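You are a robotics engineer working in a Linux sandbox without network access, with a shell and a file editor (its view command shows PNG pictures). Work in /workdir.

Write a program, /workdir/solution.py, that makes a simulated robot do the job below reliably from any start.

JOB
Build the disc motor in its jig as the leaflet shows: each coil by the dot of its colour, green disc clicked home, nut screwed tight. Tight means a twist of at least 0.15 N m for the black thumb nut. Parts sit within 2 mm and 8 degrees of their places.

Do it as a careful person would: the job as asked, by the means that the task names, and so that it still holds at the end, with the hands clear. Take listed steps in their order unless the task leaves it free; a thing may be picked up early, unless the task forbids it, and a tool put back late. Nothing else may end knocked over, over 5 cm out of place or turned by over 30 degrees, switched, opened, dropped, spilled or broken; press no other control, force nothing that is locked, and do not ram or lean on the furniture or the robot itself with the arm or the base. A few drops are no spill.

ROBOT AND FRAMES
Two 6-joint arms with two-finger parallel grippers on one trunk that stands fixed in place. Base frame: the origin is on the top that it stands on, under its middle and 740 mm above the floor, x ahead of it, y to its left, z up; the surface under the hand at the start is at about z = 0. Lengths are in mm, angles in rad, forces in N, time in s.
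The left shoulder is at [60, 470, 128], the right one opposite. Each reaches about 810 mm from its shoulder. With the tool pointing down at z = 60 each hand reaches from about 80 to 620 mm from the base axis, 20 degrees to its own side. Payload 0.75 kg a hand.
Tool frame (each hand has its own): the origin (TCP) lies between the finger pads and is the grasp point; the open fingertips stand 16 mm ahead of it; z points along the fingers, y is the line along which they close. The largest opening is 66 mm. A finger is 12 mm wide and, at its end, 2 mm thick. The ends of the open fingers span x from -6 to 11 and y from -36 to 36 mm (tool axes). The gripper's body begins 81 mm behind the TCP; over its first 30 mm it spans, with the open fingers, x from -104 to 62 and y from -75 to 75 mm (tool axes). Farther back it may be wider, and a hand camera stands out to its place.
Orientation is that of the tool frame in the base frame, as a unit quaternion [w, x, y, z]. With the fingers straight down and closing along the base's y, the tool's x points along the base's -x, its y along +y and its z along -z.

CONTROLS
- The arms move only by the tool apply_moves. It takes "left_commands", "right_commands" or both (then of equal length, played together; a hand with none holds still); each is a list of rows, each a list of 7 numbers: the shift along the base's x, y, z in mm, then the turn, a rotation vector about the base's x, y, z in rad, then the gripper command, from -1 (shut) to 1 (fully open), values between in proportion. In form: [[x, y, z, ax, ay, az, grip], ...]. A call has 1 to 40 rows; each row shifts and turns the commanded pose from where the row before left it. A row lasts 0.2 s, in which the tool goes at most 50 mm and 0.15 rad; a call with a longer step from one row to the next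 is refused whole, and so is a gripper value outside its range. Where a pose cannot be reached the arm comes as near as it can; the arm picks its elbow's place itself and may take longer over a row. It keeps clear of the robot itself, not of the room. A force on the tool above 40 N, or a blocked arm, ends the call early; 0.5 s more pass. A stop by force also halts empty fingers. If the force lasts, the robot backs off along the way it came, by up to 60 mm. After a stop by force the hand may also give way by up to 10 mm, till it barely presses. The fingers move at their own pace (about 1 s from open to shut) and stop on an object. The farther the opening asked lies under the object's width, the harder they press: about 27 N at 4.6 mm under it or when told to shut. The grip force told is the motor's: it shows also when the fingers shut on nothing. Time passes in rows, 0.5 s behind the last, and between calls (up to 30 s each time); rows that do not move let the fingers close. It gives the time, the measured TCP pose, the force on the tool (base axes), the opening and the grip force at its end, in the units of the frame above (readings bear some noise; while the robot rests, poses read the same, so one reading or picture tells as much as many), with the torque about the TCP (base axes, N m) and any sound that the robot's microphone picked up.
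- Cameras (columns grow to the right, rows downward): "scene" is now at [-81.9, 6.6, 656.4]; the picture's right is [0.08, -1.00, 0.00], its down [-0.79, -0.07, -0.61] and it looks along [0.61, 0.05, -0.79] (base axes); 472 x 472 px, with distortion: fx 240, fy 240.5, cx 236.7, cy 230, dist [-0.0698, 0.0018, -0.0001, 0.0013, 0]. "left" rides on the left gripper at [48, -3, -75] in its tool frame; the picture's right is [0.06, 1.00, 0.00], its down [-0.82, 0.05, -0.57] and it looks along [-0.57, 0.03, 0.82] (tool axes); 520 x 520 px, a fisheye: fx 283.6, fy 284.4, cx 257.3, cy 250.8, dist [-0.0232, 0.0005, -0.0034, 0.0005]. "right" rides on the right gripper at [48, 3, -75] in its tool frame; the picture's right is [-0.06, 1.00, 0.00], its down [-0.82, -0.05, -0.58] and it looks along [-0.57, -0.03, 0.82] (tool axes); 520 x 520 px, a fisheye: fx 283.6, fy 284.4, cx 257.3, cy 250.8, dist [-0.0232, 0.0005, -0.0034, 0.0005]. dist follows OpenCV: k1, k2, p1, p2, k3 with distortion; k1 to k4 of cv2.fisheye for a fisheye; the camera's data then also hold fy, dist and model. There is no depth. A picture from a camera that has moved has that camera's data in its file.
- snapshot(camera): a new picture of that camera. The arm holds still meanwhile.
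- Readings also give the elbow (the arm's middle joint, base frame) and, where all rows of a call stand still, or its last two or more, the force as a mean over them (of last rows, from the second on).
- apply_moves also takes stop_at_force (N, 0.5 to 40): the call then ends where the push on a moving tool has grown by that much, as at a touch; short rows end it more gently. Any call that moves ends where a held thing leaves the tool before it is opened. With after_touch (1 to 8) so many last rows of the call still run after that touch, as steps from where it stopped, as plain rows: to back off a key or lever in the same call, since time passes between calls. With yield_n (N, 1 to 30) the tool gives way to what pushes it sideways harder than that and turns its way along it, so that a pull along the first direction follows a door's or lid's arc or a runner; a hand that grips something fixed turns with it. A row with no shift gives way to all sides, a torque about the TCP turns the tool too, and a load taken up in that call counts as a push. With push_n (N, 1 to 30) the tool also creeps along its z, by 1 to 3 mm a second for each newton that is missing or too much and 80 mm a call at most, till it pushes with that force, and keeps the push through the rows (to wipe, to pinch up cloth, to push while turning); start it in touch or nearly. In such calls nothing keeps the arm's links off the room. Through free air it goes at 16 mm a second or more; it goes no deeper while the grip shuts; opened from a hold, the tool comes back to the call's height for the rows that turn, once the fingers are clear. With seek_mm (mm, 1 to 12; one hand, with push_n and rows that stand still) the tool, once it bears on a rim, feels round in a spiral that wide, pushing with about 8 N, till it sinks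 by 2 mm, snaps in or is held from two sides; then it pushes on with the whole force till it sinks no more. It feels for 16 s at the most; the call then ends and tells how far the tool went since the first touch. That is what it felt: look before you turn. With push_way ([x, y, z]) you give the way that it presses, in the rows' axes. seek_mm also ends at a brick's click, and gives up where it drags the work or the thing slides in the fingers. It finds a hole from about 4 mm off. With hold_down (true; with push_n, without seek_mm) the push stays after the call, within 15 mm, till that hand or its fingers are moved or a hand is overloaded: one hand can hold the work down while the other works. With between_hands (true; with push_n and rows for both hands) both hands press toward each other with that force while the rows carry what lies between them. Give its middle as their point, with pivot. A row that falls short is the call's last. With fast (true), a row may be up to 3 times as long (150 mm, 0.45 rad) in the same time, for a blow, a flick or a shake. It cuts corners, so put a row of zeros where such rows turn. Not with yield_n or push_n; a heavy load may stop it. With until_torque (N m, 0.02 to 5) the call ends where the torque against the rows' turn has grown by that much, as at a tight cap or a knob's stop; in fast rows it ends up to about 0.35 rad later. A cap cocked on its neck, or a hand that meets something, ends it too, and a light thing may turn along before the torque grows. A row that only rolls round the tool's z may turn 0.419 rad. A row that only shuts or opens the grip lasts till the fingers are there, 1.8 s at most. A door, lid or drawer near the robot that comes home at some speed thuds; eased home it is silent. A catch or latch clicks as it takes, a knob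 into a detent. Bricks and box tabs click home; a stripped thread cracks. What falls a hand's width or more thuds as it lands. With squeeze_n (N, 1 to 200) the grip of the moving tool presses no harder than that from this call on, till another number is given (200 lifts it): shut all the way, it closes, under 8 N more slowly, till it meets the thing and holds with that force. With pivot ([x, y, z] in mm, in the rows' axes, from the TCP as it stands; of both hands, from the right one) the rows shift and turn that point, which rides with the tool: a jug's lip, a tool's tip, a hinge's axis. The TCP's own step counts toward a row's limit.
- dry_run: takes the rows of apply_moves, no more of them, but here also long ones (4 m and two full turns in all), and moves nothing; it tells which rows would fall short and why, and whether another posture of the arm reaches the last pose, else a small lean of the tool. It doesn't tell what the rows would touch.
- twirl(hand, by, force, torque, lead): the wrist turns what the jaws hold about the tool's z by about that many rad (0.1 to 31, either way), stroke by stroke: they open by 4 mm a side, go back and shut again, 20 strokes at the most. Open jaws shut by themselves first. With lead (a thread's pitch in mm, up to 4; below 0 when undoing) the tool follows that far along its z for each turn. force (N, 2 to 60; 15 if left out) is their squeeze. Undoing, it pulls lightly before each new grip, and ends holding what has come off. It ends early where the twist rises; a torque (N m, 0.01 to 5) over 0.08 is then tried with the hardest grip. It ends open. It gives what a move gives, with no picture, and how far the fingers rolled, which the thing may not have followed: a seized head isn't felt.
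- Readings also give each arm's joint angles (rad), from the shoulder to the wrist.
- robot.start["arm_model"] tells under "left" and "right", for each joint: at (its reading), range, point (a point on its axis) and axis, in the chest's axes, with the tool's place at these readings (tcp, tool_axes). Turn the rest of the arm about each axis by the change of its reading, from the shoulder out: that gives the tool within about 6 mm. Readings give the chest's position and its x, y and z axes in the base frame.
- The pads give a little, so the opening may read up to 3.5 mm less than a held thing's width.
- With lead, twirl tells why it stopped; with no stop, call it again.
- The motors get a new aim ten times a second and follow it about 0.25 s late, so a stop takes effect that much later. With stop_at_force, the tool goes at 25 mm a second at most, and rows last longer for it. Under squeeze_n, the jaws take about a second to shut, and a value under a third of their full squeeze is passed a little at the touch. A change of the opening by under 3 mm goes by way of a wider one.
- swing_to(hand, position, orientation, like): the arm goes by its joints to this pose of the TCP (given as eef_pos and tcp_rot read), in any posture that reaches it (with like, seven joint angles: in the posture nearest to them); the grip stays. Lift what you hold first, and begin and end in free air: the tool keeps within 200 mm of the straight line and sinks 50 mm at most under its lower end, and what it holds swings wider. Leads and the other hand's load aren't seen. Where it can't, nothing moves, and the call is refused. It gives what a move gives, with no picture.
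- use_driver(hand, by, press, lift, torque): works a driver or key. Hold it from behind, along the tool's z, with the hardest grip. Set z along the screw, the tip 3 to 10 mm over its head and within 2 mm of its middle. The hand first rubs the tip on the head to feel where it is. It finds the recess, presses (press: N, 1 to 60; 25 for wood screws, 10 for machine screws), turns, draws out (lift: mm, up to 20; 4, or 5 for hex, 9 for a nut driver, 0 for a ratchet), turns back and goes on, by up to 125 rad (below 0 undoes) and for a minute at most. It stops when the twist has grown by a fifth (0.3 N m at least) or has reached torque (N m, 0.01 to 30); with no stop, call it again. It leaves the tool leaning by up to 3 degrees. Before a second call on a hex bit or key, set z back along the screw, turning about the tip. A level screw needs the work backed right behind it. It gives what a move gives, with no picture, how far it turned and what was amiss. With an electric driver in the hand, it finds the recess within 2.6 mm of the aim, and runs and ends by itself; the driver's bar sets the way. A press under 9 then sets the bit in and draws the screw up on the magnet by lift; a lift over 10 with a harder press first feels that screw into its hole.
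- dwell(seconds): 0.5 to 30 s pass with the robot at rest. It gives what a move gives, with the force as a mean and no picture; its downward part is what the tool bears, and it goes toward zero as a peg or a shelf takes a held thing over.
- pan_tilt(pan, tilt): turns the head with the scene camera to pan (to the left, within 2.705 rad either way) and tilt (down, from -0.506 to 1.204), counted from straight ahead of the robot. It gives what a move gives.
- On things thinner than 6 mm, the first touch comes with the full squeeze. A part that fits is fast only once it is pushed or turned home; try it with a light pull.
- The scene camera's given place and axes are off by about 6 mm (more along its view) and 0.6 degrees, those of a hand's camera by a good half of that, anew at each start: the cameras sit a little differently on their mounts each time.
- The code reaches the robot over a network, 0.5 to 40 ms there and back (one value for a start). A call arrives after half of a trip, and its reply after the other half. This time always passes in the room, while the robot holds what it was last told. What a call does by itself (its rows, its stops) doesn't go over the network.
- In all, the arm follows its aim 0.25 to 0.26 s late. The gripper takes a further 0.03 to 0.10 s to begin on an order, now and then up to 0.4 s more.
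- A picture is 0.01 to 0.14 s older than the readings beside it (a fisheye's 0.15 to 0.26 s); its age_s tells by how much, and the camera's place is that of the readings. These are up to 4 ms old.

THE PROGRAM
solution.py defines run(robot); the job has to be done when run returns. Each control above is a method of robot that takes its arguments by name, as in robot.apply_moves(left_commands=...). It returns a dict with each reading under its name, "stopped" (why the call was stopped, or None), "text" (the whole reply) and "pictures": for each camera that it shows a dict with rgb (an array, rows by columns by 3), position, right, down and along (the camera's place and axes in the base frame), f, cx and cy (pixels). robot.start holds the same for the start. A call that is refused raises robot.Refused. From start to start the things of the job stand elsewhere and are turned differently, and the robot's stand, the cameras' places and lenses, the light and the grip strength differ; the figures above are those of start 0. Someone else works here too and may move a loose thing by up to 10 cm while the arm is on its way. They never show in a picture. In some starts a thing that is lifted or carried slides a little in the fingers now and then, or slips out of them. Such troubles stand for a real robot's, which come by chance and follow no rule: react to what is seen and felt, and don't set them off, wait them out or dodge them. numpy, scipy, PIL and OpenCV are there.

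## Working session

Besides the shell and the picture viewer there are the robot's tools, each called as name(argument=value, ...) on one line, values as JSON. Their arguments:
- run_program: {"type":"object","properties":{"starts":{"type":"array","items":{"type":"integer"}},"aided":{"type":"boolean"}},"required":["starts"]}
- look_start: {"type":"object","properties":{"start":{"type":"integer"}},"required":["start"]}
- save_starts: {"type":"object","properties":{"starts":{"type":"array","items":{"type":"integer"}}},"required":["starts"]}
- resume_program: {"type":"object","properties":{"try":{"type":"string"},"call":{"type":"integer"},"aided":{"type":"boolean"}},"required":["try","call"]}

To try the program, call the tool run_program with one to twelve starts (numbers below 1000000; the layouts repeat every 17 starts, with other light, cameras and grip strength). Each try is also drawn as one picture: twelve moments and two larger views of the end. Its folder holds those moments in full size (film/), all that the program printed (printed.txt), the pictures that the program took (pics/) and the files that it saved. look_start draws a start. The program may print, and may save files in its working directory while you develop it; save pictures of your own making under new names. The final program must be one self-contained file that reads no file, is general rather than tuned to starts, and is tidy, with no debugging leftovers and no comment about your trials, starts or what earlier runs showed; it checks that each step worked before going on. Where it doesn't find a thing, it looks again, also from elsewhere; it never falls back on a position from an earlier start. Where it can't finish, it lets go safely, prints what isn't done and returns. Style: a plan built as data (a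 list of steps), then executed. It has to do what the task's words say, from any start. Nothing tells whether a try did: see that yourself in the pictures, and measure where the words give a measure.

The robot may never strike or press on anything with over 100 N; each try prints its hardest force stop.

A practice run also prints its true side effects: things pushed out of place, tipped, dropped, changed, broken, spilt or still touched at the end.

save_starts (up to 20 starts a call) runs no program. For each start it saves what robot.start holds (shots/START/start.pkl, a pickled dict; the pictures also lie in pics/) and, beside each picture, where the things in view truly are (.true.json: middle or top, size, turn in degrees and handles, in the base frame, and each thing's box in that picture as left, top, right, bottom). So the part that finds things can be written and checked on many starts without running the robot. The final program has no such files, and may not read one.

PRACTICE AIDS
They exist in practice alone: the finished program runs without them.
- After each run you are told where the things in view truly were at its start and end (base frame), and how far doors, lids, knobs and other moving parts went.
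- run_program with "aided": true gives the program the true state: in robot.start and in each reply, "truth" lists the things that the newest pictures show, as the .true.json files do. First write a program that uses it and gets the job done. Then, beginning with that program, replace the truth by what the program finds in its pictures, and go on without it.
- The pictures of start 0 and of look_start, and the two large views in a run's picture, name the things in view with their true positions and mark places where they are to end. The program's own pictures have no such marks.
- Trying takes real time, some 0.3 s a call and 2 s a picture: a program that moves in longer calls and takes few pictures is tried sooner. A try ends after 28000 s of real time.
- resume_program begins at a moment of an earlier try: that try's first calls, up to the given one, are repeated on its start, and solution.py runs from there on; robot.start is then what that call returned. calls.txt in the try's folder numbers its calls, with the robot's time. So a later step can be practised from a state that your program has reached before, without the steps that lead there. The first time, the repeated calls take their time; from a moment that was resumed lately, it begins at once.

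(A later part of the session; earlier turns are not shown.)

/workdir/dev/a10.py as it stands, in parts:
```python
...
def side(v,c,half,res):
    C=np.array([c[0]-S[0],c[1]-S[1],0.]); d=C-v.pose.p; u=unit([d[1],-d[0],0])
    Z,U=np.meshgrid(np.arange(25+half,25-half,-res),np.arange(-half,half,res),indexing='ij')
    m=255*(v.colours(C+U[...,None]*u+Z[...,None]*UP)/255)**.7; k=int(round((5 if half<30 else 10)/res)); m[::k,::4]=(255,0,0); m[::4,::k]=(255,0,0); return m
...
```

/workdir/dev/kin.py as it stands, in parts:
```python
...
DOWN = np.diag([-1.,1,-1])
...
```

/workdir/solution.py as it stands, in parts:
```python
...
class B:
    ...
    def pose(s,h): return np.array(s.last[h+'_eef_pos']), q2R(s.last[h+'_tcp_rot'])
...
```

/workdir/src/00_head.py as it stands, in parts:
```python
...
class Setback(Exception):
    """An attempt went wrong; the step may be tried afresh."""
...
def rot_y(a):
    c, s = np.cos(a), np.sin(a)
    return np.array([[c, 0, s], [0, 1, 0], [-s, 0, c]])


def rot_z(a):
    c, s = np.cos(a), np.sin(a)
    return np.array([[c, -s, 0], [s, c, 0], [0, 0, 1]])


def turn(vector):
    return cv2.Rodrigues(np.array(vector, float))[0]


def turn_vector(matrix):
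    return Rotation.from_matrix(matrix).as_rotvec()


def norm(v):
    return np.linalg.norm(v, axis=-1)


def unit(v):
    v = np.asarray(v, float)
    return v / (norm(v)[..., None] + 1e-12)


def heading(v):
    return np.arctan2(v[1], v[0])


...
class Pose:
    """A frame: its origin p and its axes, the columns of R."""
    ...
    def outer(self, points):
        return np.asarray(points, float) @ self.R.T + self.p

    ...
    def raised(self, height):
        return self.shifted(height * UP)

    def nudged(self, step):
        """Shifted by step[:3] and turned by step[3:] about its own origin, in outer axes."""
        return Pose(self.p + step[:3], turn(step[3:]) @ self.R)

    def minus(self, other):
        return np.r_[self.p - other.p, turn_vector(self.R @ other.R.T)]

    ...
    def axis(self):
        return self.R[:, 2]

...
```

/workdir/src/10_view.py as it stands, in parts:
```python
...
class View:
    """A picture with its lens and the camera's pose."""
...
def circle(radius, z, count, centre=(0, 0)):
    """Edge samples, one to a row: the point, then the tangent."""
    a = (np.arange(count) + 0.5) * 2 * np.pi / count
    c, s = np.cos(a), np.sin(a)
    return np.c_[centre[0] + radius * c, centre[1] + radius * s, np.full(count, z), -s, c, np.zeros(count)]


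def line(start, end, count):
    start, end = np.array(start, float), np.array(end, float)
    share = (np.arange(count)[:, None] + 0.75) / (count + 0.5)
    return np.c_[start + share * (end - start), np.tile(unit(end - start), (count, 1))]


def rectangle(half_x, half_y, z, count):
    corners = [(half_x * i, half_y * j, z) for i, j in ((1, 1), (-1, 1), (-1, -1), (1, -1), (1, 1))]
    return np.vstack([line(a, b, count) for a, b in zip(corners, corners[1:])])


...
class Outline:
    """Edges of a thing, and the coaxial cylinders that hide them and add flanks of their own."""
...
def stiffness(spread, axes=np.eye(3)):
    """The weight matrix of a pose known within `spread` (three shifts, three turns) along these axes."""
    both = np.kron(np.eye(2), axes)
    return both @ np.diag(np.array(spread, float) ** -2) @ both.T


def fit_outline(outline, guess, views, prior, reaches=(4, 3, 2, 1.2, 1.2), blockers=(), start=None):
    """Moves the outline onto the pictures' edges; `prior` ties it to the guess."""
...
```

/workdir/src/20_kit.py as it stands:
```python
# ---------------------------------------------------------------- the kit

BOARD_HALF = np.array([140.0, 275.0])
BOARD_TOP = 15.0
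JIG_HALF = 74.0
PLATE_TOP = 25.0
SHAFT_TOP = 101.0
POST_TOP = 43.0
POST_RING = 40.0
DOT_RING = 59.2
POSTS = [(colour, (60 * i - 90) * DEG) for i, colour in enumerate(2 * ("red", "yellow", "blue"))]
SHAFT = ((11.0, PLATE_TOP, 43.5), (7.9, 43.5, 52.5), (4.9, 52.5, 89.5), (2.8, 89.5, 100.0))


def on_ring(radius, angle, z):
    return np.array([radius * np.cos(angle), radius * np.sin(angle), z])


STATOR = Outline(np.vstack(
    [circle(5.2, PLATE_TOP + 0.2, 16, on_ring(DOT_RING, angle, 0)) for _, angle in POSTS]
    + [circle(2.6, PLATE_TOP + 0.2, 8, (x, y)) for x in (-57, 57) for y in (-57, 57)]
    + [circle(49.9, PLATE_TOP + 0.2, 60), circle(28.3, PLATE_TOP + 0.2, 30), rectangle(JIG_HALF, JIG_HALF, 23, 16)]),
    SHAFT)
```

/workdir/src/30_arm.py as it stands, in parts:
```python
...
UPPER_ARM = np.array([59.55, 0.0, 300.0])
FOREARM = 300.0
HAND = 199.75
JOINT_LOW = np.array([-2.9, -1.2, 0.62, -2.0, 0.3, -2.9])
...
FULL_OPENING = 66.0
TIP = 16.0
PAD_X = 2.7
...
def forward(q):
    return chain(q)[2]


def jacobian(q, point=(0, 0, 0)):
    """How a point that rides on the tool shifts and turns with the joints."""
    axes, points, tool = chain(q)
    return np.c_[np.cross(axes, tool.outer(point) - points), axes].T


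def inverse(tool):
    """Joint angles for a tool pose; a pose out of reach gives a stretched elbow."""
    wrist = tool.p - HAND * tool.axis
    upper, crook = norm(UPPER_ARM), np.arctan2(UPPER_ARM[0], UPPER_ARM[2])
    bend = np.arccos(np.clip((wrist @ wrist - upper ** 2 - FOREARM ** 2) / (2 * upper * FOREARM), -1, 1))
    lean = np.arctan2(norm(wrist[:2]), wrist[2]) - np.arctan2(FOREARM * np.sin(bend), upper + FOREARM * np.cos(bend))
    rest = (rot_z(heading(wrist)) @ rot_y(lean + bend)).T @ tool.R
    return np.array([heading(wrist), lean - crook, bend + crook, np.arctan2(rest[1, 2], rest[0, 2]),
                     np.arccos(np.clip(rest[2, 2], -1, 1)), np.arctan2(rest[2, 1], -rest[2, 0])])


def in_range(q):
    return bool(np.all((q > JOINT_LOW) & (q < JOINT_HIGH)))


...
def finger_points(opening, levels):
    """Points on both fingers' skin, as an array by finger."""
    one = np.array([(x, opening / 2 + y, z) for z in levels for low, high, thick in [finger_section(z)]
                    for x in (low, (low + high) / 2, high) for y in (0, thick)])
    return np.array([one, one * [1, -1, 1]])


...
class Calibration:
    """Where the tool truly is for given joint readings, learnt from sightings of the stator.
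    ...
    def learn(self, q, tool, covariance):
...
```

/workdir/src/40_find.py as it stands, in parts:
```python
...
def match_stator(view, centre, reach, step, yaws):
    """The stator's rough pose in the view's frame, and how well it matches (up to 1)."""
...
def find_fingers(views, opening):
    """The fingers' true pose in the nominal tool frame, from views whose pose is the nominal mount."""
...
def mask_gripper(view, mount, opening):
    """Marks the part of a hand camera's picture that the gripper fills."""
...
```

```bash
cd /workdir && cat solution.py dev/kin.py dev/a10.py dev/mont.py; ls runs/005_start0 runs/005_start0/* | head -40; cat shots/4/pics/*scene*.true.json | head -c 3000
```

```text
import numpy as np, cv2, pickle
from scipy.spatial.transform import Rotation as Rot
np.set_printoptions(precision=2, suppress=True, linewidth=200)
DOWN = np.diag([-1.,1,-1])
def q2R(q): return Rot.from_quat([q[1],q[2],q[3],q[0]]).as_matrix()
def rz(a): c,s=np.cos(a),np.sin(a); return np.array([[c,-s,0],[s,c,0],[0,0,1]])
def ry(a): c,s=np.cos(a),np.sin(a); return np.array([[c,0,s],[0,1,0],[-s,0,c]])
def rx(a): c,s=np.cos(a),np.sin(a); return np.array([[1,0,0],[0,c,-s],[0,s,c]])
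def rv(R): return Rot.from_matrix(R).as_rotvec()
def vr(v): return Rot.from_rotvec(v).as_matrix()
D=np.pi/180
SH={'left':np.array([60,470,128.]),'right':np.array([60,-470,128.])}
SG={'left':np.array([-1,1,1,-1,1,-1.]),'right':np.ones(6)}
def fk(h,q):
    R=rz(q[0])@ry(q[1]); p=SH[h]+R@[59.55,0,300]
    R=R@ry(q[2]); p=p+R@[0,0,300]
    R=R@rz(q[3])@ry(q[4])@rz(q[5])
    return p+R@[0,0,199.75],R
def ik(h,p,R):
    w=np.array(p)-R[:,2]*199.75-SH[h]
    q0=np.arctan2(w[1],w[0]); r=np.hypot(w[0],w[1]); d=np.linalg.norm(w)
    a=np.hypot(59.55,300); b=300; o=np.arctan2(59.55,300)
    c=(d*d-a*a-b*b)/(2*a*b)
    if abs(c)>1: return None
    e=np.arccos(c)
    q1=np.arctan2(r,w[2])-np.arctan2(b*np.sin(e),a+b*np.cos(e))-o
    q2=e+o
    M=(rz(q0)@ry(q1+q2)).T@R
    return np.array([q0,q1,q2,np.arctan2(M[1,2],M[0,2]),np.arccos(np.clip(M[2,2],-1,1)),np.arctan2(M[2,1],-M[2,0])])
def qof(r,h): return np.array(r[h+'_joint angles'])[[0,1,3,4,5,6]]*SG[h]
class B:
    def __init__(s, robot):
        s.r=robot; s.last=robot.start; s.grip={'left':1,'right':1}; s.log=[]
        s.cmd={h:s.pose(h) for h in s.grip}
    def pose(s,h): return np.array(s.last[h+'_eef_pos']), q2R(s.last[h+'_tcp_rot'])
    def q(s,h): return qof(s.last,h)
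    def path(s,h,poses,g=None,step=40,hold=0,**k):
        if g is not None: s.grip[h]=g
        rows=[]
        for p,R in poses:
            p0,R0=s.cmd[h]; d=np.array(p,float)-p0; w=rv(R@R0.T)
            n=int(max(1,np.ceil(np.linalg.norm(d)/step),np.ceil(np.linalg.norm(w)/0.14)))
            rows+=[list(d/n)+list(w/n)+[s.grip[h]]]*n
            s.cmd[h]=(np.array(p,float),R)
        rows+=[[0]*6+[s.grip[h]]]*hold
        for i in range(0,len(rows),40):
            s.last=s.r.apply_moves(**{h+'_commands':rows[i:i+40]},**k)
        return s.last
    def go(s,h,p,R,**k):
        s.path(h,[(p,R)],**k); s.tell(h)
    def tell(s,h,tag=''):
        p,R=s.cmd[h]
        p1,R1=s.pose(h); qc=ik(h,p,R)
        print(tag,h[0],np.array(p),'err',p1-p,'dq',None if qc is None else np.round((s.q(h)-qc)*1000).astype(int),s.last['stopped'] or '',s.last[h+'_wrist_force'])
    def snap(s,c,tag=''):
        r=s.r.snapshot(camera=c); r['tag']=tag; r['cmd']=dict(s.cmd); r['prev']={k:v for k,v in s.last.items() if k!='pictures'}; s.log.append(r); return r
    def save(s): pickle.dump(s.log,open('log.pkl','wb'))
def run(robot):
    b=B(robot); out=[]; rng=np.random.default_rng(0)
    for h,P,yaw in (('right',[359,-75,150],53),('left',[330,250,90],-40)):
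        b.go(h,P,rz(yaw*D)@DOWN)
        p0,R0=b.cmd[h]; q0=ik(h,p0,R0)
        for back,n in ((np.array([25,-45,-35,25,35,25])/1000,3),(np.array([20,-35,-25,20,25,20])/1000,1)):
            E=[]
            for k in range(10):
                p=p0+rng.uniform(-2,2,3); q=ik(h,p,R0)
                b.path(h,[fk(h,q+back*s) for s in [1]+list(np.linspace(1,0,n+1))])
                E.append(np.r_[b.pose(h)[0]-p,rv(b.pose(h)[1]@R0.T)/D]); out.append((h,'rep',q,{k:v for k,v in b.last.items() if k.startswith(h)}))
            print(h,n,np.mean(E,0),np.std(E,0))
        q=q0.copy()
        for k in range(120):
            q=q0+0.85*(q-q0)+rng.normal(0,1,6)*rng.choice([.003,.008,.018],6)
            b.path(h,[fk(h,q)]); out.append((h,'rand',q,{k:v for k,v in b.last.items() if k.startswith(h)}))
        b.go(h,[330,SH[h][1]*.8,250],DOWN)
    pickle.dump(out,open('out.pkl','wb'))
import numpy as np, cv2, pickle
from scipy.spatial.transform import Rotation as Rot
np.set_printoptions(precision=2, suppress=True, linewidth=200)
DOWN = np.diag([-1.,1,-1])
def q2R(q): return Rot.from_quat([q[1],q[2],q[3],q[0]]).as_matrix()
def rz(a): c,s=np.cos(a),np.sin(a); return np.array([[c,-s,0],[s,c,0],[0,0,1]])
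def ry(a): c,s=np.cos(a),np.sin(a); return np.array([[c,0,s],[0,1,0],[-s,0,c]])
def rx(a): c,s=np.cos(a),np.sin(a); return np.array([[1,0,0],[0,c,-s],[0,s,c]])
def rv(R): return Rot.from_matrix(R).as_rotvec()
def vr(v): return Rot.from_rotvec(v).as_matrix()
D=np.pi/180
SH={'left':np.array([60,470,128.]),'right':np.array([60,-470,128.])}
SG={'left':np.array([-1,1,1,-1,1,-1.]),'right':np.ones(6)}
def fk(h,q):
    R=rz(q[0])@ry(q[1]); p=SH[h]+R@[59.55,0,300]
    R=R@ry(q[2]); p=p+R@[0,0,300]
    R=R@rz(q[3])@ry(q[4])@rz(q[5])
    return p+R@[0,0,199.75],R
def ik(h,p,R):
    w=np.array(p)-R[:,2]*199.75-SH[h]
    q0=np.arctan2(w[1],w[0]); r=np.hypot(w[0],w[1]); d=np.linalg.norm(w)
    a=np.hypot(59.55,300); b=300; o=np.arctan2(59.55,300)
    c=(d*d-a*a-b*b)/(2*a*b)
    if abs(c)>1: return None
    e=np.arccos(c)
    q1=np.arctan2(r,w[2])-np.arctan2(b*np.sin(e),a+b*np.cos(e))-o
    q2=e+o
    M=(rz(q0)@ry(q1+q2)).T@R
    return np.array([q0,q1,q2,np.arctan2(M[1,2],M[0,2]),np.arccos(np.clip(M[2,2],-1,1)),np.arctan2(M[2,1],-M[2,0])])
def qof(r,h): return np.array(r[h+'_joint angles'])[[0,1,3,4,5,6]]*SG[h]
class B:
    def __init__(s, robot):
        s.r=robot; s.last=robot.start; s.grip={'left':1,'right':1}; s.log=[]
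        s.cmd={h:s.pose(h) for h in s.grip}
    def pose(s,h): return np.array(s.last[h+'_eef_pos']), q2R(s.last[h+'_tcp_rot'])
    def q(s,h): return qof(s.last,h)
    def path(s,h,poses,g=None,step=40,hold=0,**k):
        if g is not None: s.grip[h]=g
        rows=[]
        for p,R in poses:
            p0,R0=s.cmd[h]; d=np.array(p,float)-p0; w=rv(R@R0.T)
            n=int(max(1,np.ceil(np.linalg.norm(d)/step),np.ceil(np.linalg.norm(w)/0.14)))
            rows+=[list(d/n)+list(w/n)+[s.grip[h]]]*n
            s.cmd[h]=(np.array(p,float),R)
        rows+=[[0]*6+[s.grip[h]]]*hold
        for i in range(0,len(rows),40):
            s.last=s.r.apply_moves(**{h+'_commands':rows[i:i+40]},**k)
        return s.last
    def go(s,h,p,R,**k):
        s.path(h,[(p,R)],**k); s.tell(h)
    def tell(s,h,tag=''):
        p,R=s.cmd[h]
        p1,R1=s.pose(h); qc=ik(h,p,R)
        print(tag,h[0],np.array(p),'err',p1-p,'dq',None if qc is None else np.round((s.q(h)-qc)*1000).astype(int),s.last['stopped'] or '',s.last[h+'_wrist_force'])
    def snap(s,c,tag=''):
        r=s.r.snapshot(camera=c); r['tag']=tag; r['cmd']=dict(s.cmd); r['prev']={k:v for k,v in s.last.items() if k!='pictures'}; s.log.append(r); return r
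    def save(s): pickle.dump(s.log,open('log.pkl','wb'))
from lib import *
V=pickle.load(open('views0.pkl','rb')); S=np.array([359,25,0])
def ortho(v,c,z,half,res,yaw=0):
    g=np.arange(half,-half,-res); P=ground_grid(g,g,0)@rot_z(yaw*DEG).T+[c[0]-S[0],c[1]-S[1],z]
    m=255*(v.colours(P)/255)**.7; k=int(round((5 if half<30 else 10)/res)); m[::k,::4]=(255,0,0); m[::4,::k]=(255,0,0); return m
def side(v,c,half,res):
    C=np.array([c[0]-S[0],c[1]-S[1],0.]); d=C-v.pose.p; u=unit([d[1],-d[0],0])
    Z,U=np.meshgrid(np.arange(25+half,25-half,-res),np.arange(-half,half,res),indexing='ij')
    m=255*(v.colours(C+U[...,None]*u+Z[...,None]*UP)/255)**.7; k=int(round((5 if half<30 else 10)/res)); m[::k,::4]=(255,0,0); m[::4,::k]=(255,0,0); return m
ims=[ortho(V[11],(359,145),34,20,.1,-90),side(V[12],(261,52),20,.1),ortho(V[15],(248,160),24,20,.1),side(V[14],(248,160),20,.1),
 ortho(V[17],(452,278),28,20,.1),side(V[16],(452,278),20,.1),ortho(V[32],(251,-198),19,60,.3),ortho(V[34],(452,-204),49,60,.3)]
tile(ims,4)
P=ground_grid(np.arange(200,-160,-.5),np.arange(300,-300,-.5),19)
st=np.array([np.where(V[i].shows(P)[...,None],V[i].colours(P),np.nan) for i in (0,1,3,4,7,10,22,23,31,36)])
m=np.nan_to_num(np.nanmedian(st,0)); m[::100,::4]=(255,0,0); m[::4,::100]=(255,0,0); tile([m],1,'../pics/m2.png')
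g=m.min(-1); g[::100,::4]=g[1::100,::4]; lab,n=ndimage.label(g-cv2.blur(g,(41,41))>35)
for k,sl in enumerate(ndimage.find_objects(lab)):
    a=(lab==k+1); c=P[a].mean(0)
    if a.sum()>30 and abs(c[0])<135 and abs(c[1])<270: print(c[:2],a.sum()/4,end='; ')
import sys
from PIL import Image, ImageDraw
def mont(files,out,cols=3,scale=1,rot=True,crop=None):
    ims=[]
    for f in files:
        m=Image.open(f).convert('RGB')
        if crop: m=m.crop(crop)
        if rot: m=m.rotate(180)
        m=m.resize((int(m.width*scale),int(m.height*scale)),Image.BICUBIC)
        ImageDraw.Draw(m).text((3,3),f.split('/')[-1],fill=(255,0,255))
        ims.append(m)
    w,h=ims[0].size
    W=Image.new('RGB',(w*cols,h*((len(ims)+cols-1)//cols)))
    for i,m in enumerate(ims): W.paste(m,((i%cols)*w,(i//cols)*h))
    W.save(out)
if __name__=='__main__':
    import argparse
    a=argparse.ArgumentParser(); a.add_argument('files',nargs='+'); a.add_argument('-o',default='/workdir/pics/m.png'); a.add_argument('-c',type=int,default=3); a.add_argument('-s',type=float,default=1); a.add_argument('-r',action='store_true'); a.add_argument('-k',default=None)
    a=a.parse_args(); mont(a.files,a.o,a.c,a.s,a.r,tuple(map(int,a.k.split(','))) if a.k else None)
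runs/005_start0/calls.txt
runs/005_start0/film.png
runs/005_start0/log.pkl
runs/005_start0/printed.txt
runs/005_start0/solution.py

runs/005_start0:
calls.txt
film
film.png
log.pkl
pics
printed.txt
solution.py

runs/005_start0/film:
00_0s.png
01_14s.png
02_20s.png
03_33s.png
04_47s.png
05_62s.png
06_70s.png
07_83s.png
08_97s.png
09_110s.png
10_117s.png
11_126s.png

runs/005_start0/pics:
000_left.json
000_left.png
000_right.json
000_right.png
000_scene.json
000_scene.png
002_left.json
002_left.png
005_left.json
005_left.png
{"time_s": 0.0, "things": [{"name": "red motor coil", "centre": [393.0, 59.0, 25.0], "size": [26.0, 24.0, 19.0], "yaw": 73.0, "tilt": 0, "foot_top_z": [15.0, 34.0], "box": [165, 227, 175, 237]}, {"name": "yellow motor coil", "centre": [199.0, 126.0, 25.0], "size": [26.0, 24.0, 19.0], "yaw": -18.0, "tilt": 0, "foot_top_z": [15.0, 34.0], "box": [148, 292, 160, 303]}, {"name": "blue motor coil", "centre": [309.0, 45.0, 25.0], "size": [26.0, 24.0, 19.0], "yaw": -90.0, "tilt": 0, "foot_top_z": [15.0, 34.0], "box": [173, 249, 184, 260]}, {"name": "red motor coil", "centre": [268.0, 179.0, 25.0], "size": [26.0, 24.0, 19.0], "yaw": 159.0, "tilt": 0, "foot_top_z": [15.0, 34.0], "box": [125, 273, 138, 284]}, {"name": "yellow motor coil", "centre": [154.0, 41.0, 16.0], "size": [26.0, 24.0, 19.0], "yaw": -179.0, "tilt": 39, "foot_top_z": [0.0, 31.0], "box": [184, 300, 195, 313]}, {"name": "blue motor coil", "centre": [398.0, 108.0, 25.0], "size": [26.0, 24.0, 19.0], "yaw": -18.0, "tilt": 0, "foot_top_z": [15.0, 34.0], "box": [148, 229, 158, 240]}, {"name": "steel thrust bearing", "centre": [140.0, -140.0, 5.0], "size": [26.0, 26.0, 9.0], "yaw": -13.0, "tilt": 180, "foot_top_z": [0.0, 9.0], "box": [253, 289, 263, 300]}, {"name": "motor rotor", "centre": [375.0, -303.0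, 33.0], "size": [106.0, 106.0, 34.0], "yaw": -164.0, "tilt": 1, "foot_top_z": [15.0, 51.0], "box": [267, 199, 300, 225]}, {"name": "brass collar", "centre": [249.0, 95.0, 20.0], "size": [22.0, 22.0, 9.0], "yaw": -6.0, "tilt": 0, "foot_top_z": [15.0, 24.0], "box": [159, 274, 168, 283]}, {"name": "green contact disc", "centre": [192.0, -285.0, 22.0], "size": [106.0, 106.0, 13.0], "yaw": -69.0, "tilt": 0, "foot_top_z": [15.0, 28.0], "box": [282, 246, 319, 280]}, {"name": "black thumb nut", "centre": [352.0, 237.0, 7.0], "size": [28.0, 28.0, 14.0], "yaw": 15.0, "tilt": 180, "foot_top_z": [0.0, 14.0], "box": [107, 255, 119, 266]}, {"name": "motor stator", "centre": [309.0, -75.0, 58.0], "size": [132.0, 132.0, 86.0], "yaw": -90.0, "tilt": 0, "foot_top_z": [15.0, 101.0], "box": [193, 223, 247, 270]}, {"name": "motor board", "centre": [309.0, -75.0, 12.0], "size": [550.0, 280.0, 23.0], "yaw": -90.0, "tilt": 0, "foot_top_z": [0.0, 23.0], "box": [124, 195, 324, 318]}, {"name": "motor leaflet", "centre": [575.0, -86.0, 133.0], "size": [420.0, 193.0, 265.0], "yaw": -92.0, "tilt": 0, "foot_top_z": [0.0, 265.0], "box": [118, 101, 269, 218]}, {"name": "blue work shirt", "centre": [276.0, 388.0, 44.0], "corners": [[184.0, 455.0, 42.0], [209.0, 244.0, 7.0], [384.0, 317.0, 10.0], [339.0, 463.0, 61.0]], "top_z": 144.0, "own_corners": [[183.0, 380.0, 3.0], [286.0, 406.0, 2.0], [195.0, 264.0, 12.0], [208.0, 447.0, 1.0]], "lies_open": 0.12, "neck": [384.0, 356.0, 5.0], "box": [4, 249, 113, 340]}]}
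```

View /workdir/start0/pics/000_scene.png

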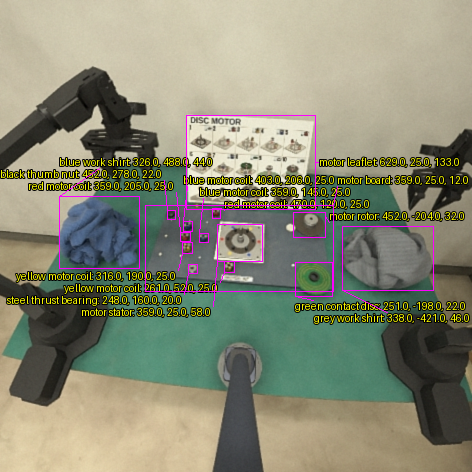

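```bash
cd /workdir/dev && rm -f pnp0.pkl && cat > layouts.py <<'E'
import json,glob,numpy as np
AB={'red motor coil':'R','yellow motor coil':'Y','blue motor coil':'B','steel thrust bearing':'be','motor rotor':'ro','brass collar':'co','green contact disc':'di','black thumb nut':'nu'}
def things(s):
    T={}
    for f in glob.glob(f'/workdir/shots/{s}/pics/*.true.json'):
        for t in json.load(open(f))['things']: T[(t['name'],tuple(t['centre']))]=t
    return list(T.values())
if __name__=='__main__':
  for s in range(17):
    T=things(s); S=[t for t in T if t['name']=='motor stator'][0]; c=np.array(S['centre'])
    print(s,c[:2].astype(int),' '.join(f"{AB[t['name']]}({t['centre'][0]-c[0]:.0f},{t['centre'][1]-c[1]:.0f}{'' if t['foot_top_z'][0]==15 and t['tilt']==0 else ',z%d,t%d'%(t['foot_top_z'][0],t['tilt'])})" for t in T if t['name'] in AB))
E
python layouts.py; cat ../runs/005_start0/calls.txt | head -5
```

```text
0 [359  25] R(111,95) Y(-43,165) B(0,120) R(0,180) Y(-98,27) B(44,181) be(-111,135) ro(93,-229) co(149,170,z-2,t53) di(-108,-223) nu(93,253)
1 [359 -75] R(70,120) Y(-109,195) B(24,133) R(-51,213) Y(-128,84) B(70,180) be(45,284,z-1,t44) ro(7,-170,z15,t1) co(162,43,z0,t180) di(-170,-185,z-4,t11) nu(88,294,z0,t0)
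2 [359 -75] R(48,137) Y(-57,157) B(-30,108) R(-29,199) Y(-163,122,z0,t90) B(70,180) be(-155,-65,z0,t0) ro(97,-232) co(-157,66,z0,t0) di(-72,-165) nu(70,245)
3 [309 -75] R(114,73) Y(-53,191) B(12,107) R(3,157) Y(-132,121) B(48,212) be(-138,189) ro(69,-231) co(-94,74) di(-130,-209) nu(118,247)
4 [309 -75] R(84,134) Y(-110,201) B(0,120) R(-41,254) Y(-155,116,z0,t39) B(89,183) be(-169,-65,z0,t180) ro(66,-228,z15,t1) co(-60,170) di(-117,-210) nu(43,312,z0,t180)
5 [359 -75] R(95,83) Y(-131,215) B(20,111) R(-27,172) Y(-70,120) B(45,156) be(116,236) ro(-6,-193) co(-161,262,z0,t0) di(-157,-160,z0,t13) nu(113,321,z0,t0)
6 [359 -75] R(70,120) Y(-37,167) B(0,120) R(23,200) Y(-124,135) B(113,159) be(-126,268) ro(-164,41,z-3,t13) co(159,279,z0,t0) di(-22,-194) nu(102,228)
7 [309 -75] R(100,89) Y(-105,204) B(46,120) R(-23,177) Y(-98,72) B(119,197) be(-122,30) ro(72,-165) co(-84,252) di(-136,-167) nu(73,269)
8 [309  25] R(99,81) Y(-104,153) B(12,108) R(-9,214) Y(-45,111) B(105,201) be(-18,286,z-3,t40) ro(72,-165) co(-165,123,z0,t0) di(-86,-236) nu(27,309,z0,t180)
9 [359 -75] R(94,91) Y(-101,178) B(-19,154) R(-54,224) Y(-115,56) B(95,203) be(97,140) ro(72,-165) co(-151,178,z0,t0) di(-114,-214) nu(35,243)
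10 [359 -75] R(12,138) Y(-131,165) B(-46,144) R(-45,213) Y(-166,70,z0,t0) B(65,210) be(-105,254) ro(75,-238) co(112,18) di(-157,-133,z-5,t13) nu(42,272)
11 [359 -75] R(103,34) Y(-70,180) B(0,120) R(0,180) Y(-162,74,z-4,t90) B(92,135) be(-168,135,z0,t0) ro(74,-179,z15,t2) co(-26,222) di(-109,-224) nu(100,244)
12 [359 -25] R(101,108) Y(-82,164) B(0,120) R(12,193) Y(-104,100) B(70,180) be(124,329,z0,t0) ro(85,-159,z14,t2) co(-130,161) di(-127,-221) nu(103,229)
13 [359 -75] R(99,106) Y(-91,163) B(0,120) R(-17,208) Y(-127,33) B(105,159) be(103,228) ro(3,-156) co(-168,182,z0,t0) di(-156,-183,z-5,t13) nu(44,271)
14 [359 -75] R(86,107) Y(-110,171) B(0,120) R(15,162) Y(-118,56) B(121,182) be(55,295,z0,t0) ro(15,-233) co(-159,193,z0,t0) di(-150,-152,z-4,t14) nu(98,248)
15 [359 -75] R(70,120) Y(-165,155,z0,t0) B(0,120) R(21,174) Y(-56,139) B(70,180) be(-97,57) ro(72,-165) co(117,114) di(-128,-163) nu(41,231)
16 [359 -75] R(98,107) Y(-125,198) B(-13,148) R(3,205) Y(-121,130) B(70,180) be(15,254) ro(72,-165) co(-119,33) di(-154,-168,z-4,t13) nu(119,293,z0,t0)
1 3.2 s apply_moves
2 3.2 s snapshot
3 5.8 s apply_moves
4 5.8 s snapshot
5 9.1 s apply_moves
```

```bash
cd /workdir && python - <<'E'
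import re
s=open('src/30_arm.py').read()
s=s.replace('''    """Joint angles for a tool pose; a pose out of reach gives a stretched elbow."""
    wrist = tool.p - HAND * tool.axis
    upper, crook = norm(UPPER_ARM), np.arctan2(UPPER_ARM[0], UPPER_ARM[2])
    bend = np.arccos(np.clip((wrist @ wrist - upper ** 2 - FOREARM ** 2) / (2 * upper * FOREARM), -1, 1))
''','''    """Joint angles for a tool pose; a pose out of reach leaves the elbow just beyond its range."""
    wrist = tool.p - HAND * tool.axis
    upper, crook = norm(UPPER_ARM), np.arctan2(UPPER_ARM[0], UPPER_ARM[2])
    bend = np.arccos(np.clip((wrist @ wrist - upper ** 2 - FOREARM ** 2) / (2 * upper * FOREARM), -1, 1))
    bend = max(bend, JOINT_LOW[2] - crook - 1e-6)
''')
open('src/30_arm.py','w').write(s)
E
cat > src/50_motion.py <<'E'
# ---------------------------------------------------------------- moving an arm

SIDES = {"left": 1, "right": -1}
SHOULDER = np.array([60.0, 470.0, 128.0])
MOUNTS = {"left": Pose((48, -3, -74.7), turn(np.array([-28.09, -26.44, 83.63]) * DEG)),
          "right": Pose((48, 3, -74.7), turn(np.array([-26.89, -28.52, 90.22]) * DEG))}
FINGERTIPS = Pose((PAD_X, 0, TIP))


class Arm:
    """One arm with its hand camera.

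    Friction makes each joint trail its aim by about PLAY, so the aim is kept that far ahead in
    the way the joint is going.  A joint that is set moving stops within about SLIP of its goal.
    """
    PLAY = np.array([6, 12, 10, 2.5, 2.5, 6]) / 1000
    SLIP = np.array([1.2, 3, 2, 0.4, 0.4, 1]) / 1000

    def __init__(self, robot, side, base):
        self.robot, self.side, self.sign = robot, side, SIDES[side]
        self.shoulder = SHOULDER * [1, self.sign, 1]
        self.calibration = Calibration(base @ Pose(self.shoulder))
        self.mount = MOUNTS[side]
        self.read(robot.start)
        self.aim, self.grip = self.q, FULL_OPENING

    def read(self, reply):
        """Takes in a reply; the joint angles and the tool's pose refine each other."""
        q = np.delete(reply[self.side + "_joint angles"], 2) * [-self.sign, 1, 1, -self.sign, 1, -self.sign]
        told = Pose(reply[self.side + "_eef_pos"] - self.shoulder,
                    Rotation.from_quat(np.roll(reply[self.side + "_tcp_rot"], -1)).as_matrix())
        weights = np.array(3 * [0.006] + 3 * [0.6])
        slopes = jacobian(q) * weights[:, None]
        self.q = q + np.linalg.solve(slopes.T @ slopes + np.eye(6), slopes.T @ (weights * told.minus(forward(q))))
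        self.opening = reply[self.side + "_opening"]
        self.reply = reply

    @property
    def tool(self):
        return self.calibration.tool(self.q)

    @property
    def root(self):
        return self.calibration.shoulder.p

    def joints(self, tool):
        return self.calibration.joints(tool)

    def picture(self):
        view = View(self.robot.snapshot(camera=self.side)["pictures"][self.side])
        view.pose = self.tool @ self.mount
        mask_gripper(view, self.mount, self.opening)
        return view

    def send(self, aims, **options):
        """Plays one row for each of these joint aims; tells whether they all ran."""
        poses = [forward(aim) for aim in [self.aim, *aims]]
        rows = [[*map(float, b.minus(a)), 2 * self.grip / FULL_OPENING - 1] for a, b in zip(poses, poses[1:])]
        for first in range(0, len(rows), 40):
            self.read(self.robot.apply_moves(**{self.side + "_commands": rows[first:first + 40]}, **options))
            if self.reply["stopped"] or "push_n" in options:
                self.aim = self.q
                return False
        self.aim = aims[-1]
        return True

    def rest(self, rows=2):
        self.send(rows * [self.aim])

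    def set_grip(self, opening, **options):
        self.grip = float(np.clip(opening, 0, FULL_OPENING))
        self.send(2 * [self.aim], **options)

    def follow(self, waypoints, pace=30, rest=0, free=True):
        """Leads the joints through the waypoints, at up to `pace` mm a row."""
        aims, q, lead = [], self.q, self.aim - self.q
        for goal in waypoints:
            span = norm((jacobian((q + goal) / 2) @ (goal - q)).reshape(2, 3)) / [pace, 0.1]
            lead = np.where(np.abs(goal - q) > 4e-4, np.sign(goal - q) * self.PLAY, lead)
            aims += list(np.linspace(q, goal, int(span.max()) + 2)[1:] + lead)
            q = goal
        done = self.send(self.within_row_limits(aims) + rest * aims[-1:])
        if free:
            self.aim = self.q + np.clip(self.aim - self.q, -1.5 * self.PLAY, 1.5 * self.PLAY)
            if not done:
                raise Setback(f"the {self.side} arm was stopped on its way")

    def within_row_limits(self, aims):
        done, pending = [self.aim], aims[::-1]
        while pending:
            step = forward(pending[-1]).minus(forward(done[-1]))
            if norm(step[:3]) < 49 and norm(step[3:]) < 0.148:
                done.append(pending.pop())
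            else:
                pending.append((done[-1] + pending[-1]) / 2)
        return done[1:]

    def straight(self, tool, **options):
        """Moves the tool along a straight line."""
        start = self.tool
        step = tool.minus(start)
        shares = np.linspace(0, 1, int(norm(step[:3]) / 15) + 2)[1:]
        self.follow([self.joints(start.nudged(share * step)) for share in shares], **options)

    def correction(self, hold, goal, tolerance):
        """The joint step that best brings `hold`, a frame on the tool, to the goal.

        The large joints stay where friction holds them unless moving them gains more than their slip costs.
        """
        tool = self.tool
        error = goal.minus(tool @ hold) / tolerance
        slopes = np.kron(np.eye(2), tool.R @ forward(self.q).R.T) @ jacobian(self.q, hold.p) / np.c_[tolerance]
        choices = []
        for large in np.ndindex(2, 2, 2):
            used = slopes * [*large, 1, 1, 1]
            step = np.linalg.lstsq(used, error, rcond=None)[0]
            choices.append((np.sum((error - used @ step) ** 2) + np.sum((used * self.SLIP) ** 2), step))
        return min(choices, key=lambda choice: choice[0])[1]

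    def settle(self, hold, goal, tolerance, rounds=6):
        for _ in range(rounds):
            if np.all(np.abs(goal.minus(self.tool @ hold)) < tolerance):
                return
            self.follow([self.q + self.correction(hold, goal, tolerance)], pace=5)
E
cat > dev/build.py <<'E'
import glob,sys
parts=[open(f).read().rstrip('\n') for f in sorted(glob.glob('/workdir/src/[0-9]*.py'))]
parts+=[open('/workdir/dev/'+f).read().rstrip('\n') for f in sys.argv[1:]]
src='\n\n\n'.join(parts)+'\n'
compile(src,'solution.py','exec')
open('/workdir/solution.py','w').write(src); print(len(src.split('\n')),'lines')
E
cd dev && cat > b1.py <<'E'
from lib import *
from layouts import things
for s in range(17):
    st=pickle.load(open(f'../shots/{s}/start.pkl','rb')); v=View(st['pictures']['scene']); t=time.time()
    g,sc=match_stator(v,(350,0),200,3,np.arange(-12,12.1,3)*DEG)
    B=Outline(np.vstack([STATOR.edges,rectangle(*BOARD_HALF,BOARD_TOP,40)]),SHAFT)
    f=fit_outline(B,g,[v],stiffness([6,6,6,.01,.01,.05]),reaches=(3,2,2,1.2,1.2))
    c=[t for t in things(s) if t['name']=='motor stator'][0]['centre']
    class R: start=st
    A=[Arm(R,h,Pose()) for h in SIDES]
    print(s,g.p[:2]-c[:2],round(heading(g.R[:,0])/DEG),round(sc,2),f.pose.p-[c[0],c[1],0],turn_vector(f.pose.R)/DEG,round(f.support,2),round(time.time()-t,2),[ (a.tool.p).round() for a in A])
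E
python b1.py
```

```text
0 [6. 8.] 0 0.83 [3.86 8.58 2.95] [ 0.53 -0.1   0.01] 0.8 0.08 [array([318., 273., 301.]), array([ 395., -470.,  202.])]
1 [-3.  3.] 0 0.83 [ 2.29  3.47 -7.32] [0.16 0.41 0.48] 0.84 0.07 [array([346., 234., 252.]), array([ 332., -117.,  225.])]
2 [0. 9.] 0 0.83 [ 1.35  8.35 -2.81] [ 0.08 -0.16  0.66] 0.83 0.07 [array([329., 128., 225.]), array([ 323., -140.,  225.])]
3 [8. 6.] 0 0.81 [11.7   7.26 -2.31] [ 0.52 -0.67 -0.53] 0.83 0.19 [array([341., 242., 251.]), array([341., -84., 224.])]
4 [-4.  3.] 0 0.83 [-1.95  3.69 -1.91] [ 0.02 -0.03  0.69] 0.85 0.17 [array([321., 147., 225.]), array([344., -73., 224.])]
5 [ 15. -15.] 0 0.74 [ 11.84 -14.76   4.81] [-0.6  -0.42 -0.29] 0.83 0.1 [array([284., 211., 318.]), array([339., -91., 224.])]
6 [ 3. -6.] 0 0.78 [ 0.93 -5.48  3.41] [ 0.05  0.29 -0.33] 0.8 0.07 [array([345., 235., 226.]), array([340., -89., 224.])]
7 [-10.  -3.] 0 0.83 [ -1.75  -5.96 -12.85] [-0.38  0.12  0.06] 0.86 0.07 [array([365., 204., 225.]), array([340., -90., 225.])]
8 [-4.  2.] 0 0.87 [ 1.56  3.47 -8.34] [ 0.35  0.39 -0.08] 0.85 0.07 [array([282., 392., 271.]), array([ 394., -469.,  202.])]
9 [0. 0.] 0 0.83 [-2.28 -1.1   3.91] [-0.26  0.01  0.28] 0.84 0.07 [array([294., 197., 299.]), array([272., -95., 266.])]
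10 [0. 0.] 0 0.84 [  8.53  -1.71 -10.87] [ 0.12 -0.13 -0.2 ] 0.79 0.07 [array([293., 200., 287.]), array([ 334., -111.,  225.])]
11 [ 0. -3.] 0 0.77 [-3.33 -3.79  5.35] [-0.13  0.42 -0.03] 0.79 0.09 [array([312., 167., 226.]), array([ 330., -124.,  250.])]
12 [-9.  1.] 0 0.83 [-3.86  2.1  -8.37] [-0.11  0.19  0.11] 0.83 0.08 [array([381., 345., 226.]), array([287., -14., 224.])]
13 [-12.  -3.] 0 0.81 [-7.86 -2.87 -7.9 ] [ 0.08  0.55 -0.08] 0.85 0.07 [array([377., 272., 247.]), array([338., -97., 224.])]
14 [ 6. 12.] 0 0.78 [ 3.88 11.15  2.14] [ 0.42 -0.17 -0.15] 0.84 0.07 [array([281., 215., 320.]), array([345., -66., 224.])]
15 [3. 0.] 0 0.84 [1.69 1.16 1.4 ] [-0.4   0.09  0.73] 0.84 0.06 [array([358., 215., 226.]), array([280., -66., 252.])]
16 [ 6. -3.] 0 0.85 [10.05 -3.54 -2.81] [-0.08 -0.54  0.04] 0.84 0.06 [array([357., 217., 226.]), array([279., -68., 269.])]
```

```bash
cd /workdir && cat >> src/20_kit.py <<'E'


@dataclass(eq=False)
class Kind:
    """A sort of part.  Its frame lies in the middle of its underside, with z along its axis."""
    name: str
    outline: Outline
    grip_width: float
    grip_foot: float = 0.0
    keyed: bool = False

    @cached_property
    def radius(self):
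        return max(radius for radius, _, _ in self.outline.cylinders)

    @cached_property
    def height(self):
        return self.outline.cylinders[-1][2]

    @cached_property
    def skin(self):
        return np.vstack([circle(radius, z, 8 + int(radius / 3))[:, :3]
                          for radius, *levels in self.outline.cylinders for z in levels])


def turned_outline(cylinders, *more):
    rims = [circle(radius, z, int(8 * radius ** 0.6)) for radius, *levels in cylinders for z in levels]
    return Outline(np.vstack(rims + list(more)), cylinders)


COIL_OUTLINE = turned_outline(((12, 0, 19),), rectangle(12.3, 5.7, 19, 8), rectangle(3.9, 3.9, 19, 4),
                              circle(3, 19, 8, (0, 8.7)), circle(3, 19, 8, (0, -8.7)))
COILS = {colour: Kind(f"{colour} coil", COIL_OUTLINE, 24, keyed=True) for colour in ("red", "yellow", "blue")}
DISC = Kind("green disc", turned_outline(((53, 0, 4), (15, 4, 13)), circle(8.2, 13, 24)), 30, 4)
BEARING = Kind("bearing", turned_outline(((13, 0, 9),), circle(5.3, 9, 20)), 26)
ROTOR = Kind("rotor", turned_outline(((53, 0, 10), (22, 10, 34)), circle(5.3, 34, 20)), 44, 18)
COLLAR = Kind("collar", turned_outline(((11, 0, 9),), circle(5.3, 9, 20)), 22)
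NUT = Kind("nut", turned_outline(((14, 0, 13),)), 28)
E
cat > src/60_room.py <<'E'
# ---------------------------------------------------------------- what stands where

LEAFLET_FOOT = 166.0
LEAFLET_NORMAL = unit((-2.1, 0, 1))
GRIPPER_BODY = np.array([(x, y, z) for z in (-81, -125) for x in (-40, 10, 62) for y in (-75, -25, 25, 75)]
                        + [(x, y, z) for z in (-95, -165) for x in (-110, -75) for y in (-35, 0, 35)]
                        + [(x, y, -200) for x in (-35, 35) for y in (-35, 35)], float)


def leaning(direction, lean):
    """Tool axes: the camera looks toward `direction`, and the fingers point that way by `lean`."""
    return rot_z(direction) @ rot_y(-lean) @ DOWN


def gripper_skin(opening):
    levels = TIP - np.array([0, 4, 9, 15, 22, 30, 40, 52, 66, 82])
    return np.vstack([finger_points(opening, levels).reshape(-1, 3), GRIPPER_BODY])


@dataclass(eq=False)
class Part:
    kind: Kind
    pose: Pose
    mounted: bool = False

    @property
    def middle(self):
        return self.pose.outer(self.kind.height / 2 * UP)

    def columns(self):
        """Upright cylinders (x, y, radius, top) that enclose it."""
        slant = norm(self.pose.axis[:2])
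        for radius, bottom, top in self.kind.outline.cylinders:
            x, y, z = self.pose.outer((bottom + top) / 2 * UP)
            half = (top - bottom) / 2
            yield x, y, np.hypot(radius, slant * half), z + radius * slant + half * abs(self.pose.axis[2])


def gap(aside, above):
    """The signed distance from a column, given those from its flank and from its top."""
    return np.hypot(np.maximum(aside, 0), np.maximum(above, 0)) + np.minimum(np.maximum(aside, above), 0)


def outside_box(points, half):
    return (np.abs(points[..., :2]) - half).max(-1)


def floor_height(points):
    points = np.asarray(points)
    return np.select([outside_box(points, JIG_HALF) < 0, outside_box(points, BOARD_HALF) < 0], [PLATE_TOP, BOARD_TOP])


class Obstacles:
    """The fixed things and the given parts."""

    def __init__(self, parts):
        columns = [(0, 0, radius, top + 1) for radius, _, top in SHAFT]
        columns += [(*on_ring(POST_RING, angle, 5), POST_TOP) for _, angle in POSTS]
        self.columns = np.array(columns + [column for part in parts for column in part.columns()])

    def distance(self, points):
        z = points[:, 2]
        aside = norm(points[:, None, :2] - self.columns[:, :2]) - self.columns[:, 2]
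        return np.min([gap(aside, z[:, None] - self.columns[:, 3]).min(1), z,
                       gap(outside_box(points, BOARD_HALF), z - BOARD_TOP),
                       gap(outside_box(points, JIG_HALF), z - PLATE_TOP),
                       (points - (LEAFLET_FOOT, 0, 0)) @ LEAFLET_NORMAL], 0)
E
cat > src/80_work.py <<'E'
# ---------------------------------------------------------------- the work

class Bench:
    """The two arms, and what is known of the things before them."""

    def __init__(self, robot):
        self.robot = robot
        self.parts = []
        self.arms = []
        self.views = []

    def set_up(self):
        scene = View(self.robot.start["pictures"]["scene"])
        board, _ = match_stator(scene, (350, 0), 200, 3, np.arange(-12, 12.1, 3) * DEG)
        self.arms = [Arm(self.robot, side, board.inverse()) for side in SIDES]
        for arm in self.arms:
            self.calibrate(arm)

    def calibrate(self, arm):
        for count, (swing, distance) in enumerate(((0, 200), (-35, 165), (35, 165))):
            view = self.look_at(arm, PLATE_TOP * UP, distance, swing * DEG)
            guess = Pose()
            if not count:
                view.pose, view.open[:] = arm.mount, 1
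                arm.mount = find_fingers([view], FULL_OPENING).pose.inverse() @ arm.mount
                view = arm.picture()
                guess, _ = match_stator(view, (0, 0), 45, 1.5, np.arange(-9, 9.1, 1.5) * DEG)
            self.sight_stator(arm, view, guess)

    def sight_stator(self, arm, view, guess=Pose(), blockers=()):
        """Fits the stator to the view, and learns from that where the hand is."""
        fit = fit_outline(STATOR, guess, [view], stiffness(3 * [4] + 3 * [0.03]), (5, 4, 3, 2, 1.2, 1.2), blockers)
        if fit.count < 80 or fit.support < 0.5:
            return False
        tool = fit.pose.inverse() @ arm.tool
        lever = np.eye(6)
        lever[:3, 3:] = np.cross(np.eye(3), tool.p).T
        covariance = 4 * np.linalg.inv(fit.information + stiffness(3 * [10] + 3 * [0.1]))
        arm.calibration.learn(arm.q, tool, lever @ covariance @ lever.T)
        view.pose = tool @ arm.mount
        return True

    def park(self, arm):
        place = Pose(arm.root + (240, -40 * arm.sign, 130), DOWN)
        if norm(arm.tool.p - place.p) > 40:
            self.travel(arm, place)

    def make_way(self, arm):
        for other in self.arms:
            if other is not arm:
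                self.park(other)

    def travel(self, arm, tool, load=np.zeros((0, 3)), without=None, **options):
        """Up, across and down, no higher than the things in between ask."""
        obstacles = Obstacles(part for part in self.parts if part is not without)
        skin = np.vstack([gripper_skin(max(arm.opening, arm.grip)), load])
        start = arm.tool
        for height in min(start.p[2], tool.p[2]) + np.arange(0, 200, 12):
            ends = [np.clip(arm.joints(end.raised(max(height - end.p[2], 0))), JOINT_LOW, JOINT_HIGH)
                    for end in (start, tool)]
            count = int(norm(ends[1] - ends[0]) / 0.03) + 2
            if all(obstacles.distance(arm.calibration.tool(q).outer(skin)).min() > 10 for q in np.linspace(*ends, count)):
                break
        rise = [start.raised(z - start.p[2]) for z in np.arange(start.p[2] + 20, height - 5, 20)]
        fall = [tool.raised(z - tool.p[2]) for z in np.arange(tool.p[2], height - 5, 20)[::-1]]
        path = [*map(arm.joints, rise), *ends, *map(arm.joints, fall)]
        arm.follow(np.clip(path, JOINT_LOW, JOINT_HIGH), **options)

    def viewpoint(self, arm, target, distance, swing, pitch=35 * DEG):
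        """A tool pose from which the camera sees the target, as nearly as may be from this side."""
        obstacles, skin = Obstacles(self.parts), gripper_skin(FULL_OPENING)
        changes = sorted(np.ndindex(13, 6, 4), key=lambda c: abs(c[0] - 6) + 1.1 * c[1] + 2.5 * c[2])
        for aside, lower, farther in changes:
            direction = heading(target - arm.root) + swing + (aside - 6) * 15 * DEG
            axes = leaning(direction, pitch + (6 * lower - 30) * DEG)
            eye = target - distance * (1 + 0.25 * farther) * (axes @ (-0.5, 0, 0.866))
            tool = Pose(eye - axes @ arm.mount.p, axes)
            if in_range(arm.joints(tool)) and obstacles.distance(tool.outer(skin)).min() > 16:
                return tool
        return None

    def look_at(self, arm, target, distance, swing=0.0):
        tool = self.viewpoint(arm, target, distance, swing)
        if tool is None:
            raise Setback(f"the {arm.side} hand cannot get a view")
        self.make_way(arm)
        arm.grip = FULL_OPENING
        self.travel(arm, tool, rest=2)
        return arm.picture()
E
cat > dev/log.py <<'E'
import pickle, traceback
np.set_printoptions(precision=1, suppress=True, linewidth=200)
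LOG = []
TAG = ['']
TRUTH = {}
def D6(e): return e * [1, 1, 1, 57.3, 57.3, 57.3]
_picture = Arm.picture
class Tap:
    def __init__(s, robot):
        s._r = robot; s.start = robot.start; s.Refused = robot.Refused; s.n = 0; s.last = None
    def __getattr__(s, name):
        def call(**k):
            s.n += 1; s.last = getattr(s._r, name)(**k); return s.last
        return call
def picture(self):
    v = _picture(self); r = self.robot.last
    v.entry = dict(side=self.side, picture=r['pictures'][self.side], q=self.q.copy(), pose=(v.pose.p, v.pose.R), opening=self.opening, tag=TAG[0],
                    mount=(self.mount.p, self.mount.R), truth=r.get('truth'), call=self.robot.n, notes=[])
    LOG.append(v.entry)
    return v
Arm.picture = picture
def save(b):
    for e in LOG:
        a = [a for a in b.arms if a.side == e['side']][0]; P = a.calibration.tool(e['q']) @ a.mount; e['late'] = (P.p, P.R)
    pickle.dump(dict(log=LOG, truth=b.robot.start.get('truth'), cal={a.side: a.calibration.values for a in b.arms}), open('log.pkl', 'wb'))
_sight = Bench.sight_stator
def sight(self, arm, view, *a, **k):
    t = arm.tool; ok = _sight(self, arm, view, *a, **k)
    if ok: view.entry['fit'] = (view.pose.p, view.pose.R)
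    if VERBOSE: print('  sight', arm.side[0], ok, D6((view.pose @ arm.mount.inverse()).minus(t)))
    return ok
Bench.sight_stator = sight
VERBOSE = True
E
cat > dev/e1.py <<'E'
NAMES = {'red motor coil': COILS['red'], 'yellow motor coil': COILS['yellow'], 'blue motor coil': COILS['blue'], 'steel thrust bearing': BEARING,
         'motor rotor': ROTOR, 'brass collar': COLLAR, 'green contact disc': DISC, 'black thumb nut': NUT}
def true_parts(truth, S=None):
    if S is None: S = np.array([t for t in truth if t['name'] == 'motor stator'][0]['centre']) * [1, 1, 0]
    return [Part(NAMES[t['name']], Pose((*(t['centre'] - S)[:2], t['foot_top_z'][0]), rot_z(t['yaw'] * DEG))) for t in truth if t['name'] in NAMES], S
TOL = np.array([.35, .35, 2.5, .015, .015, .015])
def run(robot):
    b = Bench(Tap(robot))
    try:
        b.set_up(); b.parts, S = true_parts(robot.start['truth']); L, R = b.arms
        todo = [p for p in b.parts if p.kind.keyed]
        for colour, angle in POSTS:
            part = [p for p in todo if p.kind is COILS[colour]][0]; todo.remove(part); arm = L
            seat = Pose(on_ring(40, angle, 25), rot_z(angle)); best = []
            for lean in (0, 10, 20, -10):
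                hold = Pose((0, 0, 2), leaning(0, lean * DEG)) @ FINGERTIPS.inverse(); hold = hold.inverse()
                for i in (0, 1):
                    for j in (0, 1):
                        a, s = part.pose @ Pose(R=rot_z(i * np.pi)), seat @ Pose(R=rot_z(j * np.pi))
                        qa, qs = arm.joints((a @ hold.inverse()).raised(40)), arm.joints((s @ hold.inverse()).raised(35))
                        if in_range(qa) and in_range(qs): best.append((abs(lean) / 10 + abs(qa[5]) + abs(qs[5]) - j, hold, a, s))
            _, hold, a, s = min(best, key=lambda x: x[0])
            TAG[0] = 'look ' + colour; b.look_at(arm, part.middle, 130)
            arm.grip = 40; b.travel(arm, a.raised(28) @ hold.inverse())
            arm.settle(hold, a.raised(26), TOL * 3)
            arm.straight(a @ hold.inverse(), pace=8); print('at part', D6(a.minus(arm.tool @ hold)))
            arm.set_grip(0); print(colour, 'opening', arm.opening, arm.reply['left_grasp_force'])
            h = arm.tool.inverse() @ a; hold = Pose(h.p * [1, 0, 1], hold.R)
            b.travel(arm, s.raised(34) @ hold.inverse(), hold.outer(part.kind.skin), part, rest=2)
            TAG[0] = 'held ' + colour; b.sight_stator(arm, arm.picture(), blockers=[(arm.tool @ hold, part.kind.outline.cylinders)]); LOG[-1]['hold'] = hold.p, hold.R
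            print('above', D6(s.raised(34).minus(arm.tool @ hold)))
            n = b.robot.n; arm.settle(hold, s.raised(22), TOL); print('settled', b.robot.n - n, D6(s.raised(22).minus(arm.tool @ hold)))
            arm.rest(1); arm.picture(); LOG[-1]['hold'] = hold.p, hold.R
            for z in (16, 10, 3, -2):
                arm.follow([arm.q + arm.correction(hold, s.raised(z), TOL * [1, 1, .3, 1, 1, 1])], pace=3, free=False)
                print(' z', z, D6((arm.tool @ hold).minus(s)), arm.reply['left_wrist_force'], (arm.aim - arm.q) * 1000)
            arm.set_grip(31); TAG[0] = 'released'; arm.straight(arm.tool.raised(30), rest=2); arm.picture()
            part.pose = s
    except Exception: traceback.print_exc()
    save(b)
E
python dev/build.py log.py e1.py
```

```text
921 lines
```

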